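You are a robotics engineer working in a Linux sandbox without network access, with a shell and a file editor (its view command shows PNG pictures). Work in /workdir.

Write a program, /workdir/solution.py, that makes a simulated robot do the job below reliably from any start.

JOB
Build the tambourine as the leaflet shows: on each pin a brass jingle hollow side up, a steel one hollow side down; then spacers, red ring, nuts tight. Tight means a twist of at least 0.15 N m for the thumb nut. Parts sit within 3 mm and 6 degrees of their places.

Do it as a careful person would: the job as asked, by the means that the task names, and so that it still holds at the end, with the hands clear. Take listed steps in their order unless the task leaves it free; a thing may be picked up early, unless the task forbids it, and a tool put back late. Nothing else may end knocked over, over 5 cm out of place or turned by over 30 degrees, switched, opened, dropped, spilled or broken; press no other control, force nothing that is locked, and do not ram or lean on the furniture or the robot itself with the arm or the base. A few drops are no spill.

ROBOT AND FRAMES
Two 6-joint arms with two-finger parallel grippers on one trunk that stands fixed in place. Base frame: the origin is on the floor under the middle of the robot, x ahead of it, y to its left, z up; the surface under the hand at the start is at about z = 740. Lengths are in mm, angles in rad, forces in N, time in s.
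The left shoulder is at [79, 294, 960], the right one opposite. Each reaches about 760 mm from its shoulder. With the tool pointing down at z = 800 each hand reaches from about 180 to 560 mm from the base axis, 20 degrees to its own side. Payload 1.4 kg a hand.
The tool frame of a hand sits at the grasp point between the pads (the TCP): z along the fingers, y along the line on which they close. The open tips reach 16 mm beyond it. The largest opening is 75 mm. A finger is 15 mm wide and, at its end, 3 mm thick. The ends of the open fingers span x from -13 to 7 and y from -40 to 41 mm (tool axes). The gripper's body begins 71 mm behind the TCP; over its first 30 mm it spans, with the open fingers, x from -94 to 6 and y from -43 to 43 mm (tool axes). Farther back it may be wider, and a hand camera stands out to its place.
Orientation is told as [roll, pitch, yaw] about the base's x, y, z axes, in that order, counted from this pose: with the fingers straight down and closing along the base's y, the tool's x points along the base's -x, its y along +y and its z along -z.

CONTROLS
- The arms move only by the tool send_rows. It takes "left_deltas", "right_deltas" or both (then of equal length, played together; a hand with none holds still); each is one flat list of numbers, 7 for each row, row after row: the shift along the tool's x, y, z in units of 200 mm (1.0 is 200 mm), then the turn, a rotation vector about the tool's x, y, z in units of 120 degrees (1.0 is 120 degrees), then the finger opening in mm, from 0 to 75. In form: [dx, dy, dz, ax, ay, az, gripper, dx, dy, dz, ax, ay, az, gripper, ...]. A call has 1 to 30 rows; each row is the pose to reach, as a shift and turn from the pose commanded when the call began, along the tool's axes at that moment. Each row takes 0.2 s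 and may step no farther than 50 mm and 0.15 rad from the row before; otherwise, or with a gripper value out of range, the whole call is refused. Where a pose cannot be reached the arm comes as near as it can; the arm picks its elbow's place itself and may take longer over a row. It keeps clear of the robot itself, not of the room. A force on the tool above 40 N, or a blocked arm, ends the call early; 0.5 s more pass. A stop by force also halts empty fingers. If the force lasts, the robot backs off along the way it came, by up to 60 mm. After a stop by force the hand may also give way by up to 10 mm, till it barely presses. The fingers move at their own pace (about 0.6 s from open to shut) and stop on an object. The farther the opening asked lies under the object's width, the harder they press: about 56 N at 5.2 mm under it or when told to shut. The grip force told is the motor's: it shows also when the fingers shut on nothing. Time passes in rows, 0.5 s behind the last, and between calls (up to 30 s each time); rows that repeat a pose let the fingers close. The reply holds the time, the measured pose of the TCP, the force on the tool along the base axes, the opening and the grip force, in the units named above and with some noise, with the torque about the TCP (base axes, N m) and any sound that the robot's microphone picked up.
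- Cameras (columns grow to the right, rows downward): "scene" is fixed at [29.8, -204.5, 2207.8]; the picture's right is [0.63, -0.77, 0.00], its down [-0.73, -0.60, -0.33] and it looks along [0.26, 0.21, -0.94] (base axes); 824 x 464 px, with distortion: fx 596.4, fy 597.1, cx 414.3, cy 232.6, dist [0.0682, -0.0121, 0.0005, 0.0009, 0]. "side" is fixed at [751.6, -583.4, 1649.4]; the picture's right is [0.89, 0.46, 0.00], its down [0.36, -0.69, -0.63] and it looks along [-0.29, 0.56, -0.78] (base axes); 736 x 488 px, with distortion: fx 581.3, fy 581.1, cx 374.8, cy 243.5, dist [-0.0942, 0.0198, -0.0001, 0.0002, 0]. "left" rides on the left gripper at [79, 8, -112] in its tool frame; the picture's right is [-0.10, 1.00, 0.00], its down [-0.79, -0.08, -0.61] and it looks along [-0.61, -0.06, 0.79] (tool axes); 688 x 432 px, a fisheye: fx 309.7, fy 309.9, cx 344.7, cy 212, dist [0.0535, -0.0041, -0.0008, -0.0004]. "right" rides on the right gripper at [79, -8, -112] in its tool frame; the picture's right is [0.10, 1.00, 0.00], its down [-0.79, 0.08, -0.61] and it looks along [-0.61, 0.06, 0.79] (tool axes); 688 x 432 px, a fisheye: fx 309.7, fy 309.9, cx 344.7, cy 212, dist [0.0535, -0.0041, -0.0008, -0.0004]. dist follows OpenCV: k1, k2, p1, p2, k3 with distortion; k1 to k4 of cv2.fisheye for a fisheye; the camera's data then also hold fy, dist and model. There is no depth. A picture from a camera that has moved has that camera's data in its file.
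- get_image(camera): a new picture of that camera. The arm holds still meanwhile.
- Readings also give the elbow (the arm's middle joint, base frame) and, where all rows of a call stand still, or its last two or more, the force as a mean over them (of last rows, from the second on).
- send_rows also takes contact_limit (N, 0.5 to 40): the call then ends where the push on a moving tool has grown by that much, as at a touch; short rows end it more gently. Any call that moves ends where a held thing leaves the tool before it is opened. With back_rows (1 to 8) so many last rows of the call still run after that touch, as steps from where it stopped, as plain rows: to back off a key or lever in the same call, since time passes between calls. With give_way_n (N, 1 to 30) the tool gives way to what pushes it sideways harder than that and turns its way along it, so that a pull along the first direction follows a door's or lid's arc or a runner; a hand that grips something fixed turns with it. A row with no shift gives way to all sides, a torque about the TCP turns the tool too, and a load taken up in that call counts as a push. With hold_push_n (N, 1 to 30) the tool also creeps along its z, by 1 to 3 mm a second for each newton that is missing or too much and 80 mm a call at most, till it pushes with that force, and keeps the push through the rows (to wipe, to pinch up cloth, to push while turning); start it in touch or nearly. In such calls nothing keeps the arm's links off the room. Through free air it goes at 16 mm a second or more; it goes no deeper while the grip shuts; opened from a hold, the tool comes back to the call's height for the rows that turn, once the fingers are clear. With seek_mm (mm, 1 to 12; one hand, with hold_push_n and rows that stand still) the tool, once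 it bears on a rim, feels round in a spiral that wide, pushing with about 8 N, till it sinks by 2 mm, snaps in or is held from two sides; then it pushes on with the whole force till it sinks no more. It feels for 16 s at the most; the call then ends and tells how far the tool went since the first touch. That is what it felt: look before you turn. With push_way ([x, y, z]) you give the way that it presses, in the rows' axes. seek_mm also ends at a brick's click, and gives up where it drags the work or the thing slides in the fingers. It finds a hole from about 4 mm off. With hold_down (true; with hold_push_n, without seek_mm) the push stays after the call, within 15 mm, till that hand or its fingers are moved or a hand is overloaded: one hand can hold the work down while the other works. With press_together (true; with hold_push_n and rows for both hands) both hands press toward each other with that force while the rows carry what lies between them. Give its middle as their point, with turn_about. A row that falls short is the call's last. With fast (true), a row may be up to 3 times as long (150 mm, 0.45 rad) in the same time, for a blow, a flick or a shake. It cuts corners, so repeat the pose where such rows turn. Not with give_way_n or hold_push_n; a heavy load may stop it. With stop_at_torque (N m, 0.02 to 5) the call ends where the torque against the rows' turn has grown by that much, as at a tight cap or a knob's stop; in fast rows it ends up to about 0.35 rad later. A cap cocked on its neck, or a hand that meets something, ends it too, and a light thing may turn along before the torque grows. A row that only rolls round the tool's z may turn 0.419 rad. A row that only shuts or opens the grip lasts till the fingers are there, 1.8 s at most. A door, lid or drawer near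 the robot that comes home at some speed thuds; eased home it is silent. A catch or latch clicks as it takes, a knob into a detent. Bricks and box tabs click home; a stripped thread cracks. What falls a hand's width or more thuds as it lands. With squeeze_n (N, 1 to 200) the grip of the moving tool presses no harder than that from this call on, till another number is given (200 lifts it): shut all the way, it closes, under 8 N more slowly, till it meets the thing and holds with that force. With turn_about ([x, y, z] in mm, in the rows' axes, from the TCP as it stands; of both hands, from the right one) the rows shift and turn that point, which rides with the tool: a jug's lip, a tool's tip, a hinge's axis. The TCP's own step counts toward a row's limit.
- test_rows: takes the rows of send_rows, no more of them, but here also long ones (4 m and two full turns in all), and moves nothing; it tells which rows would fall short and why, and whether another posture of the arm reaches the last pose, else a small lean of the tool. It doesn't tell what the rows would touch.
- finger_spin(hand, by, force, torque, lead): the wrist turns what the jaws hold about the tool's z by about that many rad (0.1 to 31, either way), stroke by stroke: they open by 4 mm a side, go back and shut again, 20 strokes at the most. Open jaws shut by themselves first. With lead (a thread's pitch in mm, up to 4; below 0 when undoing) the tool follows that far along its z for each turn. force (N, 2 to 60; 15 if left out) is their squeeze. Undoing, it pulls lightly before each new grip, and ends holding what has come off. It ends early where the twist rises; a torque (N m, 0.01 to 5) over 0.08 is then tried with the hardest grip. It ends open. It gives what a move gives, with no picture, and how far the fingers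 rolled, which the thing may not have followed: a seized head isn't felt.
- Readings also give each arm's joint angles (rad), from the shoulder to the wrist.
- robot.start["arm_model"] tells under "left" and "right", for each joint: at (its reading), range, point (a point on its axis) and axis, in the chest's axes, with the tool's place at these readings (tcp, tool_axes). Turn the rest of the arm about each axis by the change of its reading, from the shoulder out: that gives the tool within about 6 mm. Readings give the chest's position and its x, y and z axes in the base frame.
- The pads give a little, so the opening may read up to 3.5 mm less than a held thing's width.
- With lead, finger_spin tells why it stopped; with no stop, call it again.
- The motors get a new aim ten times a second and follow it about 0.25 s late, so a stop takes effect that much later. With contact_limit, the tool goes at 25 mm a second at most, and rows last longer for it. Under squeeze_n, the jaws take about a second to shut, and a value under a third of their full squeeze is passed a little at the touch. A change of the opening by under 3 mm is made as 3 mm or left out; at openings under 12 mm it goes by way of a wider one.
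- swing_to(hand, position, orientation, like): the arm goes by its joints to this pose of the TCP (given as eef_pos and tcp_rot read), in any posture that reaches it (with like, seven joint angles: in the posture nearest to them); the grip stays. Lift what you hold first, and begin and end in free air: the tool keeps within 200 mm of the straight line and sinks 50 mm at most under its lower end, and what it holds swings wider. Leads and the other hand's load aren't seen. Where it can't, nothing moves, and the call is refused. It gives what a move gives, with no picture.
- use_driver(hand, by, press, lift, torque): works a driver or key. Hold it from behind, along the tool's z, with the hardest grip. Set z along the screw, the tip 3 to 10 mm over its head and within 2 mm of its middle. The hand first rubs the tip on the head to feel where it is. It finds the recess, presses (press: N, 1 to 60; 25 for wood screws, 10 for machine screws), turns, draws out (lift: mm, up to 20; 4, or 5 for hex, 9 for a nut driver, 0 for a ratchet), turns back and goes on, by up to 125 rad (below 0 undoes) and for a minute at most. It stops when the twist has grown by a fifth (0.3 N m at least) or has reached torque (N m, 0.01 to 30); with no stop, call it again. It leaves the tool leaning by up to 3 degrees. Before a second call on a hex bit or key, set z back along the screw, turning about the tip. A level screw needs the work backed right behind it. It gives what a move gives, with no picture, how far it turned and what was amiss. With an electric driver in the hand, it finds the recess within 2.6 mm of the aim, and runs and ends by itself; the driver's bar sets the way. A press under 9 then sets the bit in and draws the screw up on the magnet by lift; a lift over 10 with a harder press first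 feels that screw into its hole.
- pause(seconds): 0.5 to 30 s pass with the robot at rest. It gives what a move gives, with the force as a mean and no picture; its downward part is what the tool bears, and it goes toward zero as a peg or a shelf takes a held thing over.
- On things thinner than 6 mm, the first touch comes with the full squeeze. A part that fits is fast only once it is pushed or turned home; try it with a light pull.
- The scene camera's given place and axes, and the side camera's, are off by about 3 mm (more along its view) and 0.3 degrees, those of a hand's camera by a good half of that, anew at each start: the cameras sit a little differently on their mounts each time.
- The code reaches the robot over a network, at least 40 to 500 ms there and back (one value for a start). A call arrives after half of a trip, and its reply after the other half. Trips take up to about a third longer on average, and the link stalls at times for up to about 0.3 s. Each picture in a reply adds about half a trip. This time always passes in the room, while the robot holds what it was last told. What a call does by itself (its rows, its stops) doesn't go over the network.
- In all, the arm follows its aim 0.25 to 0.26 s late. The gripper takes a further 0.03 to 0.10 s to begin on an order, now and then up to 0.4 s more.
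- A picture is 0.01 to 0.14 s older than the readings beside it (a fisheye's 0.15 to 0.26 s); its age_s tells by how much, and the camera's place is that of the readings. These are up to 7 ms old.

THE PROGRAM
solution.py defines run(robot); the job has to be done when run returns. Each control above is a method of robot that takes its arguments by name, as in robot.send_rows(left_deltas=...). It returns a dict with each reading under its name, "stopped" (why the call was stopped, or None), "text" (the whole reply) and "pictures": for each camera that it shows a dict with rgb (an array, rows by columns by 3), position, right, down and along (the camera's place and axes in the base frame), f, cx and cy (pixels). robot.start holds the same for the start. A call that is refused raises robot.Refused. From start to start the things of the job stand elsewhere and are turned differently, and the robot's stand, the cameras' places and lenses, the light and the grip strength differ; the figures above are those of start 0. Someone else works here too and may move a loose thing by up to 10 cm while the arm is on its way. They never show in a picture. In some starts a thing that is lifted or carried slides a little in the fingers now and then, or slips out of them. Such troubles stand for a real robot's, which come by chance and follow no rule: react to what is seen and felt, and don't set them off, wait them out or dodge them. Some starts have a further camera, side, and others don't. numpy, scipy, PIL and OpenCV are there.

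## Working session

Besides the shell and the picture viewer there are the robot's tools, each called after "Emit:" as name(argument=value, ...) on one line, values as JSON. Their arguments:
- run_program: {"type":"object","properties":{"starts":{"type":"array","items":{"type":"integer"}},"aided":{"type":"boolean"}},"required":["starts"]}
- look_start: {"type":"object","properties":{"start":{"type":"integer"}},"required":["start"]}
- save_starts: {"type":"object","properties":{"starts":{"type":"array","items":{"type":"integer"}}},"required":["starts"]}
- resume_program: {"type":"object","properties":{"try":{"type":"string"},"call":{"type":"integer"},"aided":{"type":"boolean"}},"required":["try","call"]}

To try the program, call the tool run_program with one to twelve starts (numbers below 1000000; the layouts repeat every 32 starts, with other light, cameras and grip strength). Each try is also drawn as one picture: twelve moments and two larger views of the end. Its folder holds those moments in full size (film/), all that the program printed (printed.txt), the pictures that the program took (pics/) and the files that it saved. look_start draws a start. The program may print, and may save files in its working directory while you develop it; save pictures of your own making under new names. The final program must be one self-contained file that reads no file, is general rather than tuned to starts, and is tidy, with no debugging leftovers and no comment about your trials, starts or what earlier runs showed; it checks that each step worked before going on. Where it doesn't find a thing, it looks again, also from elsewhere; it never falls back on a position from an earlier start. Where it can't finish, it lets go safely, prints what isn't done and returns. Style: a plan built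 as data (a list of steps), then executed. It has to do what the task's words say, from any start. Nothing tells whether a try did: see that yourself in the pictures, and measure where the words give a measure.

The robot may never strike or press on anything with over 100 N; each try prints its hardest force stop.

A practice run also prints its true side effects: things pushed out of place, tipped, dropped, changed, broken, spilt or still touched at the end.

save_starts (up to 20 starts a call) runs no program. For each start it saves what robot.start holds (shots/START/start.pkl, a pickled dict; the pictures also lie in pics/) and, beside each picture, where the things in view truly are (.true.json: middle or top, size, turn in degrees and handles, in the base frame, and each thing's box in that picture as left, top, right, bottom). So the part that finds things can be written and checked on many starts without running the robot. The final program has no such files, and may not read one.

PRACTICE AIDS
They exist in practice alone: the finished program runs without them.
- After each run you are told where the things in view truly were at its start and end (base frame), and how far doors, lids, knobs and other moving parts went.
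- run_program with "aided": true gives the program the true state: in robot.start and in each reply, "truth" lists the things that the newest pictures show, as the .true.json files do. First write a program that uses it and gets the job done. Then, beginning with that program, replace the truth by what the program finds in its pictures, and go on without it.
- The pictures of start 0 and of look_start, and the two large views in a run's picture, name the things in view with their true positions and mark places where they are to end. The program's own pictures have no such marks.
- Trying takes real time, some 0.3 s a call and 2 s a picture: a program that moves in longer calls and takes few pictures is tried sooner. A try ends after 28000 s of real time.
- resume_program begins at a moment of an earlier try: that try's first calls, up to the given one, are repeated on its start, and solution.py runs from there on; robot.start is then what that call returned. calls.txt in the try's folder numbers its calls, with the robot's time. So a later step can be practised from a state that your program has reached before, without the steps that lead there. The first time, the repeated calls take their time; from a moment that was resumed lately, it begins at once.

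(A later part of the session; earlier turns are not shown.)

```bash
cd /workdir && wc -l src/*.py && cat src/10_geometry.py src/15_parts.py src/40_arm.py
```

```text
   116 src/10_geometry.py
    32 src/15_parts.py
    90 src/20_view.py
    85 src/25_spot.py
   325 src/30_fit.py
    94 src/35_fallen.py
   367 src/40_arm.py
   300 src/50_bench.py
   494 src/60_job.py
   222 src/70_rings.py
   149 src/80_nuts.py
    72 src/90_plan.py
  2346 total
import contextlib
import copy
import functools
import itertools
from collections import Counter, namedtuple

import cv2
import numpy as np
from scipy.optimize import least_squares
from scipy.spatial.transform import Rotation

# ---------------------------------------------------------------------------------------- geometry

UP = np.array([0.0, 0.0, 1.0])
FINGERS_DOWN = np.diag([-1.0, 1.0, -1.0])
norm = np.linalg.norm


class Trouble(Exception):
    """A step did not come out as it should."""


def turn(vector):
    """Rotation matrix of a rotation vector."""
    return cv2.Rodrigues(np.asarray(vector, float))[0]


def turn_of(matrix):
    """Rotation vector of a rotation matrix."""
    return Rotation.from_matrix(matrix).as_rotvec()


def attitude(heading, lean):
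    """Tool axes with the fingers leaning from straight down toward the heading."""
    return turn(heading * UP) @ turn([0, -lean, 0]) @ FINGERS_DOWN


def ray(angle):
    """Level unit vector(s) at the given angle(s)."""
    angle = np.asarray(angle, float)
    return np.stack([np.cos(angle), np.sin(angle), 0 * angle], -1)


def bearing(vector):
    return np.arctan2(vector[1], vector[0])


def wrap(angle, period=2 * np.pi):
    return (angle + period / 2) % period - period / 2


def at_height(point, z):
    return np.array([point[0], point[1], z], float)


def gap(a, b):
    """Level distance between two points."""
    return float(np.hypot(a[0] - b[0], a[1] - b[1]))


class Chain:
    """Kinematics of one arm, from the robot's own model of it."""

    USED = [0, 1, 3, 4, 5, 6]
    WEIGHT = np.array([1, 1, 1, 200, 200, 200.0])

    def __init__(self, model, chest):
        self.rest, self.range, points, axes = (
            np.array(model[key], float)[self.USED] for key in ("at", "range", "point", "axis"))
        self.points = points + chest
        self.axes = axes / norm(axes, axis=1)[:, None]
        self.tcp = np.array(model["tcp"]) + chest
        self.tool = Rotation.from_matrix(np.array(model["tool_axes"]).T).as_matrix()

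    def frames(self, q):
        """Tool position and axes, and each joint's point and axis."""
        R, t = np.eye(3), np.zeros(3)
        points, axes = np.empty((6, 3)), np.empty((6, 3))
        for i in range(6):
            points[i], axes[i] = R @ self.points[i] + t, R @ self.axes[i]
            R = R @ turn(self.axes[i] * (q[i] - self.rest[i]))
            t = points[i] - R @ self.points[i]
        return R @ self.tcp + t, R @ self.tool, points, axes

    def pose(self, q):
        return self.frames(q)[:2]

    def load(self, q):
        """Roughly the torque (N m) that the arm's own weight puts on each joint."""
        p, R, points, axes = self.frames(q)
        torque = np.zeros(6)
        for place, joints in ((points[2], 2), (points[3], 3), (p - 120 * R[:, 2], 6)):
            arms = place - points[:joints]
            torque[:joints] += (arms[:, 0] * axes[:joints, 1] - arms[:, 1] * axes[:joints, 0]) / 100
        return torque

    def jacobian(self, q, point=np.zeros(3)):
        """Position and axes at a point that rides with the tool, and their rates per joint."""
        p, R, points, axes = self.frames(q)
        p = p + R @ point
        return p, R, np.vstack([np.cross(axes, p - points).T, axes.T])

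    def solve(self, p, R, q, margin=0.0):
        """Joint angles near q for the pose, and the miss that is left (mm)."""
        q, last = np.array(q, float), np.inf
        for count in range(40):
            here, axes, rates = self.jacobian(q)
            error = np.r_[p - here, turn_of(R @ axes.T)] * self.WEIGHT
            miss = norm(error)
            if miss < 0.01 or (count > 8 and last - miss < 0.002 * miss):
                break
            rates = rates * self.WEIGHT[:, None]
            step = np.linalg.solve(rates.T @ rates + 25 * np.eye(6), rates.T @ error)
            step *= min(1, 0.5 / np.abs(step).max())
            q, last = np.clip(q + step, self.range[:, 0] + margin, self.range[:, 1] - margin), miss
        return q, miss


# ------------------------------------------------------------------------------- the parts (in mm)

TABLE = 740.0
WORKTOP = 165.0, 850.0, 720.0  # nearest and farthest x, and widest y, at which parts are looked for
MIDDLE = np.array([500.0, 50.0, TABLE])
BOARD, BOSS, PEG = 10.0, 18.0, 25.0  # heights of the board on which the jingles are kept, its bosses and pegs
CROSSING = 832.0  # height at which a hand passes over everything
NEAREST_WALL = 630.0  # the wall on the left is at least so far off
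RING_OUT, RING_IN, BOLT_CIRCLE = 98.0, 76.0, 87.0
BLACK_HEIGHT, RED_HEIGHT = 12.0, 10.0
BLACK_BEVEL, RED_BEVEL = 1.5, 2.3
STUD_RADIUS, STUD_TOP = 3.0, 47.0
PIN_RADIUS, PIN_TOP = 1.5, 34.7
POST_STEP = 2 * np.pi / 9
STUDS, PINS = (0, 3, 6), (1, 2, 4, 5, 7, 8)
RED_SEAT = 28.0

# A round part's origin is the middle of the wall that the fingers hold. Its wall is twice `half` high and
# the lower mouth of its hole lies `mouth` above the origin. The origin lies `stored` above the board or mat
# where the part is kept, `fallen` above the bare mat, and `seat` above the table in the tambourine. `tip` is
# the height of the post that it goes on; with its mouth `sink` lower than that, it is on the post.
Part = namedtuple("Part", "radius half mouth stored fallen seat tip sink")
PARTS = {
    "brass jingle": Part(22.5, 0.9, -4.4, 12.1, 4.1, 16.2, PIN_TOP, 4.5),
    "steel jingle": Part(22.5, 0.9, 3.1, 8.9, 0.9, 18.2, PIN_TOP, 3.5),
    "spacer": Part(8.0, 8.0, -8.0, 8.0, 8.0, 20.0, STUD_TOP, 4.5),
    "nut": Part(11.6, 5.0, -9.5, 9.5, 9.5, 47.5, STUD_TOP, 3.0),
}
# Height above the origin at which a part's hole shows, and the hole's radius.
EYES = {"brass jingle": (-3.7, 2.4), "steel jingle": (4.0, 2.4), "spacer": (7.8, 3.5), "nut": (5.6, 3.3)}


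# -------------------------------------------------------------------------------------------- arms

SHOULDER, WRIST, FINE = np.array([0, 1, 0, 0, 0, 0]), np.array([0, 0, 0, 0, 1, 1]), [1, 4, 5]
TRUNK = np.array([142, 426, 860])  # the corner of the beam that carries the shoulders
# A landmark's name, the joints' readings, the camera's place and axes as they were reckoned, and the pose seen.
Sighting = namedtuple("Sighting", "name q p R pose")


class Arm:
    """One arm. Poses are true ones: the joints' readings are put right by what the camera has shown."""

    FRICTION = np.array([0.009, 0.022, 0.013, 0.012, 0.013, 0.011])
    FLEX = np.array([0, 0.9, 1.8, 10.5, 8, 0]) / 1000
    ZERO_SPREAD = np.array([0.008, 0.008, 0.008, 0.07, 0.07, 0.07])
    RUN_UP = np.array([0.020, 0.050, 0.040, 0.040, 0.030, 0.030])
    STIFFNESS = np.array([80, 80, 80, 10, 10, 10]) * 1000.0  # N mm for each radian short of the aim

    def __init__(self, robot, side):
        start = robot.start
        self.robot, self.side = robot, side
        self.chain = Chain(start["arm_model"][side], np.array(start["chest position"]))
        self.shoulder = self.chain.points[0]
        self.zero, self.flex, self.offset = -self.FLEX * self.chain.load(self.chain.rest), self.FLEX, np.zeros(3)
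        self.take(start)
        self.aim, self.grip, self.adrift = self.q.copy(), 75.0, True
        view, (p, R) = View(start["pictures"][side]), self.chain.pose(self.q)
        self.told_mount = self.mount = R.T @ (view.p - p), R.T @ view.R
        self.lags, self.sightings, self.wall = [], [], NEAREST_WALL
        self.held, self.midlines = None, []  # what the hand holds, and how far aside its camera has shown such parts
        self.goal, self.shunned = None, []  # the last pose that it went for, and those at which it had no luck
        self.lens = view
        view.p, view.R = self.mount
        for body in gripper_bodies(45):
            view.cover(view.free, body, 5)

    def take(self, reply):
        """Note a reply's readings. The tool's place is read more finely than the joints, and refines them."""
        q = np.array(reply[self.side + "_joint angles"])[Chain.USED]
        p, _, rates = self.chain.jacobian(q)
        rates = rates[:3]
        self.q = q + rates.T @ np.linalg.solve(rates @ rates.T + 1e3 * np.eye(3), reply[self.side + "_eef_pos"] - p)
        self.opening = reply[self.side + "_opening"]
        self.force, self.torque = (np.array(reply[self.side + key]) for key in ("_force", "_torque"))
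        CLOCK[0] = reply["clock"]  # DEV
        return reply

    def true(self, q):
        """The joints' true angles at these readings: their zeros are off, and they bend under the arm's weight."""
        return q + self.zero + self.flex * self.chain.load(q)

    def pose(self, q=None):
        p, R = self.chain.pose(self.true(self.q if q is None else q))
        return p + self.offset, R

    def skeleton(self, q):
        """The tool's true position and axes, and the joints' true places."""
        p, R, joints, _ = self.chain.frames(self.true(q))
        return p + self.offset, R, joints + self.offset

    def rates(self, q, local=np.zeros(3)):
        """How far a point of the tool moves for each radian of each joint."""
        return self.chain.jacobian(self.true(q), local)[2][:3]

    def point(self, local, q=None):
        p, R = self.pose(q)
        return p + local @ R.T

    def arc(self, q, by, local=np.zeros(3)):
        """Joint angles at which the shoulder alone has raised a point of the tool by so much."""
        return q + SHOULDER * by / self.rates(q, local)[2, 1]

    def facing(self, heading):
        """An easy posture with the arm pointing this way and the fingers down."""
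        more = wrap(heading - bearing(self.chain.points[3] - self.shoulder)) * self.chain.axes[0, 2]
        return np.array([self.chain.rest[0] + more, 0.4, 1.65, 1.09, np.pi / 2, 0])

    def joints_for(self, p, R, near=None, margin=0.03):
        """Readings at which the tool truly has this pose, or None if it is out of reach."""
        near = self.facing(bearing(p - self.shoulder)) if near is None else near
        true, miss = self.chain.solve(p - self.offset, R, self.true(near), -0.2)
        q = 2 * true - self.true(true)
        q += true - self.true(q)
        inside = (q > self.chain.range[:, 0] + margin).all() and (q < self.chain.range[:, 1] - margin).all()
        return q if miss < 0.5 and inside else None

    def at_ease(self, p, R, margin, outward=22.0):
        """Readings for a pose from which the hand can also go straight up and a little outward, or None."""
        q = self.joints_for(p, R, margin=margin)
        beyond = p + 25 * UP + outward * ray(bearing(p - self.shoulder))
        return q if q is not None and self.joints_for(beyond, R, q) is not None else None

    def lag(self, q, way):
        """How far each joint stays behind its aim after turning this way; with no way, its sag."""
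        sides = []
        for sign in (1, -1):
            total, weight = 0.03 * sign * self.FRICTION, np.full(6, 0.03)
            for age, (where, ways, lag) in enumerate(self.lags[::-1]):
                share = (ways == sign) * 0.95 ** age * (np.exp(-norm(where[1:5] - q[1:5]) / 0.12) + 0.02)
                total, weight = total + share * lag, weight + share
            sides.append(total / weight)
        return np.where(way > 0, sides[0], np.where(way < 0, sides[1], (sides[0] + sides[1]) / 2))

    def play(self, aims, grip=None, **options):
        """Send joint aims as rows. Steps too long for one row are split."""
        self.grip = self.grip if grip is None else float(np.clip(grip, 0, 75))
        low, high = self.chain.range.T
        rows, last = [], self.aim
        for aim in np.clip(aims, low + 0.003, high - 0.003):
            (p0, R0), (p1, R1) = self.chain.pose(last), self.chain.pose(aim)
            parts = int(max(norm(p1 - p0) / 46, norm(turn_of(R0.T @ R1)) / 0.143) / (2.8 if "fast" in options else 1)) + 1
            rows += [last + (aim - last) * k / parts for k in range(1, parts + 1)]
            last = aim
        while rows:
            count = len(rows) if len(rows) <= 30 else min(30, len(rows) - 16)
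            (p0, R0), deltas = self.chain.pose(self.aim), []
            for aim in rows[:count]:
                p, R = self.chain.pose(aim)
                deltas += [*(R0.T @ (p - p0) / 200), *(turn_of(R0.T @ R) / np.radians(120)), self.grip]
            reply = self.take(self.robot.send_rows(**{self.side + "_deltas": [float(d) for d in deltas]}, **options))
            self.aim, rows = aim, rows[count:]
            if reply["stopped"] or "out of reach" in reply["text"]:
                self.aim, self.adrift = self.q.copy(), True
                say("ADRIFT", self.side, reply["stopped"], repr(reply["text"][-300:]))  # DEV
                if "left the tool" in (reply["stopped"] or ""):
                    self.held = None
                if reply["stopped"] and "torque grew" not in reply["stopped"]:
                    raise Trouble(f"the {self.side} hand stopped: {reply['stopped']}")
                break
        return reply

    def anchor(self):
        """In free air, make the commanded pose known again after a call that left it unknown."""
        if self.adrift:
            self.aim = self.q.copy()
            p, R = self.chain.pose(self.aim)
            with contextlib.suppress(self.robot.Refused):
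                self.take(self.robot.swing_to(
                    hand=self.side, position=p.tolist(), like=np.insert(self.aim, 2, 0).tolist(),
                    orientation=Rotation.from_matrix(R @ FINGERS_DOWN).as_euler("xyz").tolist()))
                self.adrift = False

    def follow(self, path, grip=None, settle=4, press=0.0, **options):
        """Run along joint waypoints, leading each joint by its friction and by what it takes to press down (N).

        After `settle` more rows the leads are eased off.
        """
        path = np.array([self.q, *path])
        steps, goal = np.diff(path, axis=0), path[-1]
        forth, back, sag = (self.lag(goal, np.full(6, way)) for way in (1, -1, 0))
        way, aims = np.zeros(6), []
        for index, step in enumerate(steps):
            ahead = path[min(index + 3, len(steps))] - path[index]
            way = np.where((np.abs(ahead) > 0.002) & (ahead * step > 0), np.sign(step), way)
            aims.append(path[index + 1] + np.where(way > 0, forth, np.where(way < 0, back, sag))
                        - press * self.rates(path[index + 1])[2] / self.STIFFNESS)
        self.way, self.lead = way, aims[-1]
        return self.play(aims + ([aims[-1]] * settle + [goal + sag] if settle else []), grip, **options)

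    def line(self, p, R, step, start=None):
        """Joint waypoints along the straight line to a pose."""
        q = self.q if start is None else start
        p0, R0 = self.pose(q)
        swing = turn_of(R0.T @ R)
        count = int(max(norm(p - p0) / step, norm(swing) / 0.12)) + 1
        path = []
        for k in range(1, count + 1):
            q = self.joints_for(p0 + (p - p0) * k / count, R0 @ turn(swing * k / count), q, 0)
            if q is None:
                raise Trouble(f"the {self.side} hand cannot reach {np.round(p)}")
            path.append(q)
        return path

    def upward(self, q, by, step=35.0):
        """Joint waypoints straight up; where the arm is at its stretch, the shoulder alone lifts the hand."""
        count, path = int(by / step) + 1, []
        for _ in range(count):
            p, R = self.pose(q)
            straight = self.joints_for(p + by / count * UP, R, q)
            if straight is None or norm(straight - q) > 0.4:
                straight = self.arc(q, by / count)
            q = straight
            path.append(q)
        return path

    def move(self, p, R, step=35.0, **options):
        """Go straight to a pose."""
        return self.follow(self.line(p, R, step), **options)

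    def rise(self, by, step=35.0, **options):
        return self.follow(self.upward(self.q, by, step), **{"settle": 0, **options})

    def circle(self, centre, by, shift, step=0.13):
        """Joint waypoints that turn the hand clockwise about an upright axis while that shifts, as far as they can."""
        (p, R), count, path = self.pose(), int(abs(by) / step) + 1, [self.q]
        for k in range(1, count + 1):
            swing = turn(-by * k / count * UP)
            q = self.joints_for(centre + swing @ (p - centre) + shift * k / count, swing @ R, path[-1], 0.05)
            if q is None:
                break
            path.append(q)
        return path[1:]

    def route(self, goal):
        """Joint waypoints that rise clear of the parts, cross over and come down on the goal."""
        if self.adrift:
            if self.pose()[0][2] < CROSSING - 30:
                self.rise(CROSSING - 20 - self.pose()[0][2])
            self.anchor()
        (p0, R0), (p1, R1) = self.pose(), self.pose(goal)
        if gap(p0, p1) < 30 and norm(turn_of(R0.T @ R1)) < 0.3 and p0[2] > p1[2] - 10:
            return [self.q + (goal - self.q) * k / 2 for k in (1, 2)]
        up = self.upward(self.q, CROSSING - p0[2], 40) if p0[2] < CROSSING - 10 else [self.q]
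        down = self.upward(goal, CROSSING - p1[2], 30)[::-1] if p1[2] < CROSSING - 10 else []
        start, end = up[-1], (down + [goal])[0]
        count = int(max(norm(p1 - p0) / 40, np.abs(end - start).max() / 0.125)) + 1
        across = [start + (end - start) * k / count for k in range(1, count)]
        heights = np.linspace(self.pose(start)[0][2], self.pose(end)[0][2], count + 1)[1:]
        across = [self.arc(q, z - self.pose(q)[0][2]) for q, z in zip(across, heights)]
        return up + across + down + [goal]

    def reach(self, p, R):
        self.goal, goal = (p, R), self.joints_for(p, R)
        if goal is None:
            raise Trouble(f"the {self.side} hand cannot reach {np.round(p)}")
        return goal

    def travel(self, p, R, **options):
        """Go to a pose over the top of everything."""
        return self.follow(self.route(self.reach(p, R)), **options)

    def approach(self, p, R, drop=25.0, learn=True, **options):
        """Come down on a pose slowly, every joint after a run-up of its own, so that its lag is known."""
        goal = self.reach(p, R)
        rates = self.rates(goal)
        back = self.upward(goal, drop)[-1] - goal
        signs = np.where(np.abs(back) > self.RUN_UP / 2, np.sign(back), 0)
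        ways = [np.where(signs, signs, way) for way in itertools.product((1, -1), repeat=6)]
        back = min((way * np.clip(np.abs(back), self.RUN_UP, 1.5 * self.RUN_UP) for way in ways),
                   key=lambda back: norm(rates @ back - drop * UP))
        reply = self.follow(self.route(goal + back) + [goal + back * k / 7 for k in range(7, -1, -1)], **options)
        say("  approach", self.side, (self.q - goal) * 1000, self.pose()[0] - p)  # DEV
        miss = self.pose()[0] - p
        if len(self.lags) > 3 and (miss[2] > 9 or norm(miss[:2]) > 14):
            raise Trouble(f"the {self.side} hand is held up on its way to {np.round(p)}")
        if learn and not self.adrift and (miss[2] < 6 or len(self.lags) < 4):
            self.lags = self.lags[-40:] + [(goal, self.way, self.lead - self.q)]
        return reply

    def swing_onto(self, local, target, joints=FINE):
        """Joint angles that bring points of the tool nearest to their targets by these joints alone."""
        q, points = self.q.copy(), np.atleast_2d(local)
        weight = np.tile([1, 1, 0.3], len(points))
        for _ in range(4):
            rates = np.vstack([self.rates(q, point)[:, joints] for point in points])
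            q[joints] += np.linalg.lstsq(rates * weight[:, None], (target - self.point(local, q)).ravel() * weight,
                                         rcond=None)[0]
        return q

    def shift(self, change, rows=1, hold=4, relax=True):
        """Turn some joints by so much and leave the others at rest in the middle of their friction."""
        rest = self.q + self.lag(self.q, 0 * change)
        rest = np.clip(self.aim, rest - 0.4 * self.FRICTION, rest + 0.4 * self.FRICTION)
        led = np.where(change, self.q + self.lag(self.q, np.sign(change)), rest)
        aims = [led + change * k / rows for k in range(1, rows + 1)] + [led + change] * hold
        return self.play(aims + [np.where(change, self.q + change + self.lag(self.q, 0 * change), rest)] * relax)

    def line_up(self, local, target):
        """Turn the wrist till the shoulder's arc leads points of the tool through their targets."""
        for slack in (0.3, 0.45, 0.6, 0.8):
            change = (self.swing_onto(local, target) - self.q) * WRIST
            rates = np.array([self.rates(self.q, point) for point in np.atleast_2d(local)])
            misses = rates @ change
            if norm(misses - rates[..., 1] * misses[:, 2].mean() / rates[:, 2, 1].mean(), axis=1).max() < slack:
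                break
            change *= np.abs(change) * norm(rates, axis=1).max(0) > 0.2
            before = self.q  # DEV
            self.shift(change)
            say("      nudge", change[4:] * 1000, (self.q - before) * 1000)  # DEV

    def dip(self, local, height, relax=False):
        """Bring a point of the tool to this height by the shoulder alone; what stops it is pressed lightly."""
        by = height - self.point(local)[2]
        return self.shift(self.arc(self.q, by, local) - self.q, int(abs(by) / 6) + 1, 2, relax)

    def set_grip(self, opening, rows=5, **options):
        return self.play([self.aim] * rows, opening, **options)

    def look(self):
        """A picture from the hand, with the camera's true place and the gripper blanked out."""
        reply = self.robot.get_image(camera=self.side)
        view = View(reply["pictures"][self.side])
        view.truth, view.told = reply.get("truth"), (view.p, view.R)  # DEV
        view.q = self.q
        view.tool = p, R = self.pose()
        view.p, view.R = p + R @ self.mount[0], R @ self.mount[1]
        for body in gripper_bodies(self.opening):
            view.cover(view.free, body @ R.T + p, 5)
        return view

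    def would_see(self, points, p, R):
        """Which of the points the camera shows past the gripper with the tool at this pose."""
        return sample(self.lens.free, self.lens.pixels((points - p) @ R)[None])[0] > 0.5

    def crowding(self, q, opening, obstacles):
        """How deep (mm) the hand would come into the room's bounds or into upright cylinders (x, y, radius, top)."""
        p, R, joints = self.skeleton(q)
        half, wide = opening / 2, max(opening / 2 + 25, 45)
        side = [(7, half, 17), (-5, half + 3, 17), (7, half + 7, 0), (-20, half + 7, 0), (7, half + 14, -25),
                (-41, half + 14, -25), (8, wide, -63), (-94, wide, -63), (93, 22, -103)]
        body = np.vstack([side, np.multiply(side, [1, -1, 1])]) @ R.T + p
        points = np.vstack([body, joints[5], joints[3] + [45, 45, 0], joints[4] + [35, 35, 0]])
        x, y, z = points.T
        from_trunk = norm(np.clip(np.abs(points[:19]) - TRUNK, 0, None), axis=1)
        depth = [TABLE + 5 - z[[8, 17]], TABLE - 2 - z, 2 * (np.r_[([30] * 8 + [18]) * 2, 88] - from_trunk),
                 2 * (y - self.wall + 18), 0.2 * (x - 725 - 0.5 * (z - TABLE))]
        for ox, oy, radius, top in obstacles:
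            depth.append(np.minimum(radius + 7 - np.hypot(x - ox, y - oy), top + 5 - z))
        return sum(max(0.0, part.max()) for part in depth)

    def shuns(self, p, R):
        """A cost for poses like those at which the hand has had no luck."""
        return sum(15 * max(0.0, 1 - norm(turn_of(R.T @ axes)) / 0.7)
                   for place, axes in self.shunned if gap(p, place) < 50)

    def calibrate(self, landmarks):
        """Fit the arm's zeros, bending and place and the camera's mount to the sightings of flat-lying rings.

        landmarks maps a name to (Pose, spread of its place in mm). However far the wrist's zeros are off, the
        fingertips are read about right in an easy posture. Gives the refined poses and each sighting's misfit.
        """
        names = [name for name in landmarks if any(name == sighting.name for sighting in self.sightings)]
        slack = np.diag([0.0015, 0.0015, 0.004, 0.8, 0.8, 0.4]) ** 2
        whiten = [np.linalg.cholesky(np.linalg.inv(np.linalg.inv(pose.weight + 1e-4 * np.eye(6)) + slack)).T
                  for *_, pose in self.sightings]
        easy = self.facing(-0.2 * np.sign(self.shoulder[1]))
        easy_load, *loads = (self.chain.load(q) for q in [easy] + [sighting.q for sighting in self.sightings])
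        spread = np.r_[self.ZERO_SPREAD, 0.35 * self.FLEX, [1.6] * 3, [0.003] * 3, 5, 5, 4,
                       np.ravel([[landmarks[name][1]] * 2 + [0.1] for name in names])]

        def unpack(x):
            v = x * spread
            flex = self.FLEX + v[6:12]
            zero = v[:6] - 0.5 * flex * easy_load
            offset = v[18:21] + self.chain.pose(easy)[0] - self.chain.pose(easy + zero + flex * easy_load)[0]
            mount = self.told_mount[0] + v[12:15], turn(v[15:18]) @ self.told_mount[1]
            places = {n: Pose(landmarks[n][0].t + [*m[:2], 0], turn(m[2] * UP) @ landmarks[n][0].R)
                      for n, m in zip(names, v[21:].reshape(-1, 3))}
            return zero, flex, offset, mount, places

        def misses(x):
            zero, flex, offset, mount, places = unpack(x)
            out = []
            for (name, q, eye, axes, pose), white, load in zip(self.sightings, whiten, loads):
                p, R = self.chain.pose(q + zero + flex * load)
                into = axes @ (R @ mount[1]).T
                t = eye + into @ (places[name].t - p - offset - R @ mount[0])
                out.append(white @ np.r_[turn_of(into @ places[name].R @ pose.R.T), t - pose.t])
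            return np.reshape(out, (-1, 6))

        x, weights = np.zeros(len(spread)), 1.0
        for _ in range(2):
            x = least_squares(lambda x: np.r_[x, (weights * misses(x)).ravel()], x, max_nfev=6).x
            weights = (1 + (misses(x) / 2.5) ** 2) ** -0.5
        self.zero, self.flex, self.offset, self.mount, places = unpack(x)
        return places, norm(misses(x), axis=1)
```

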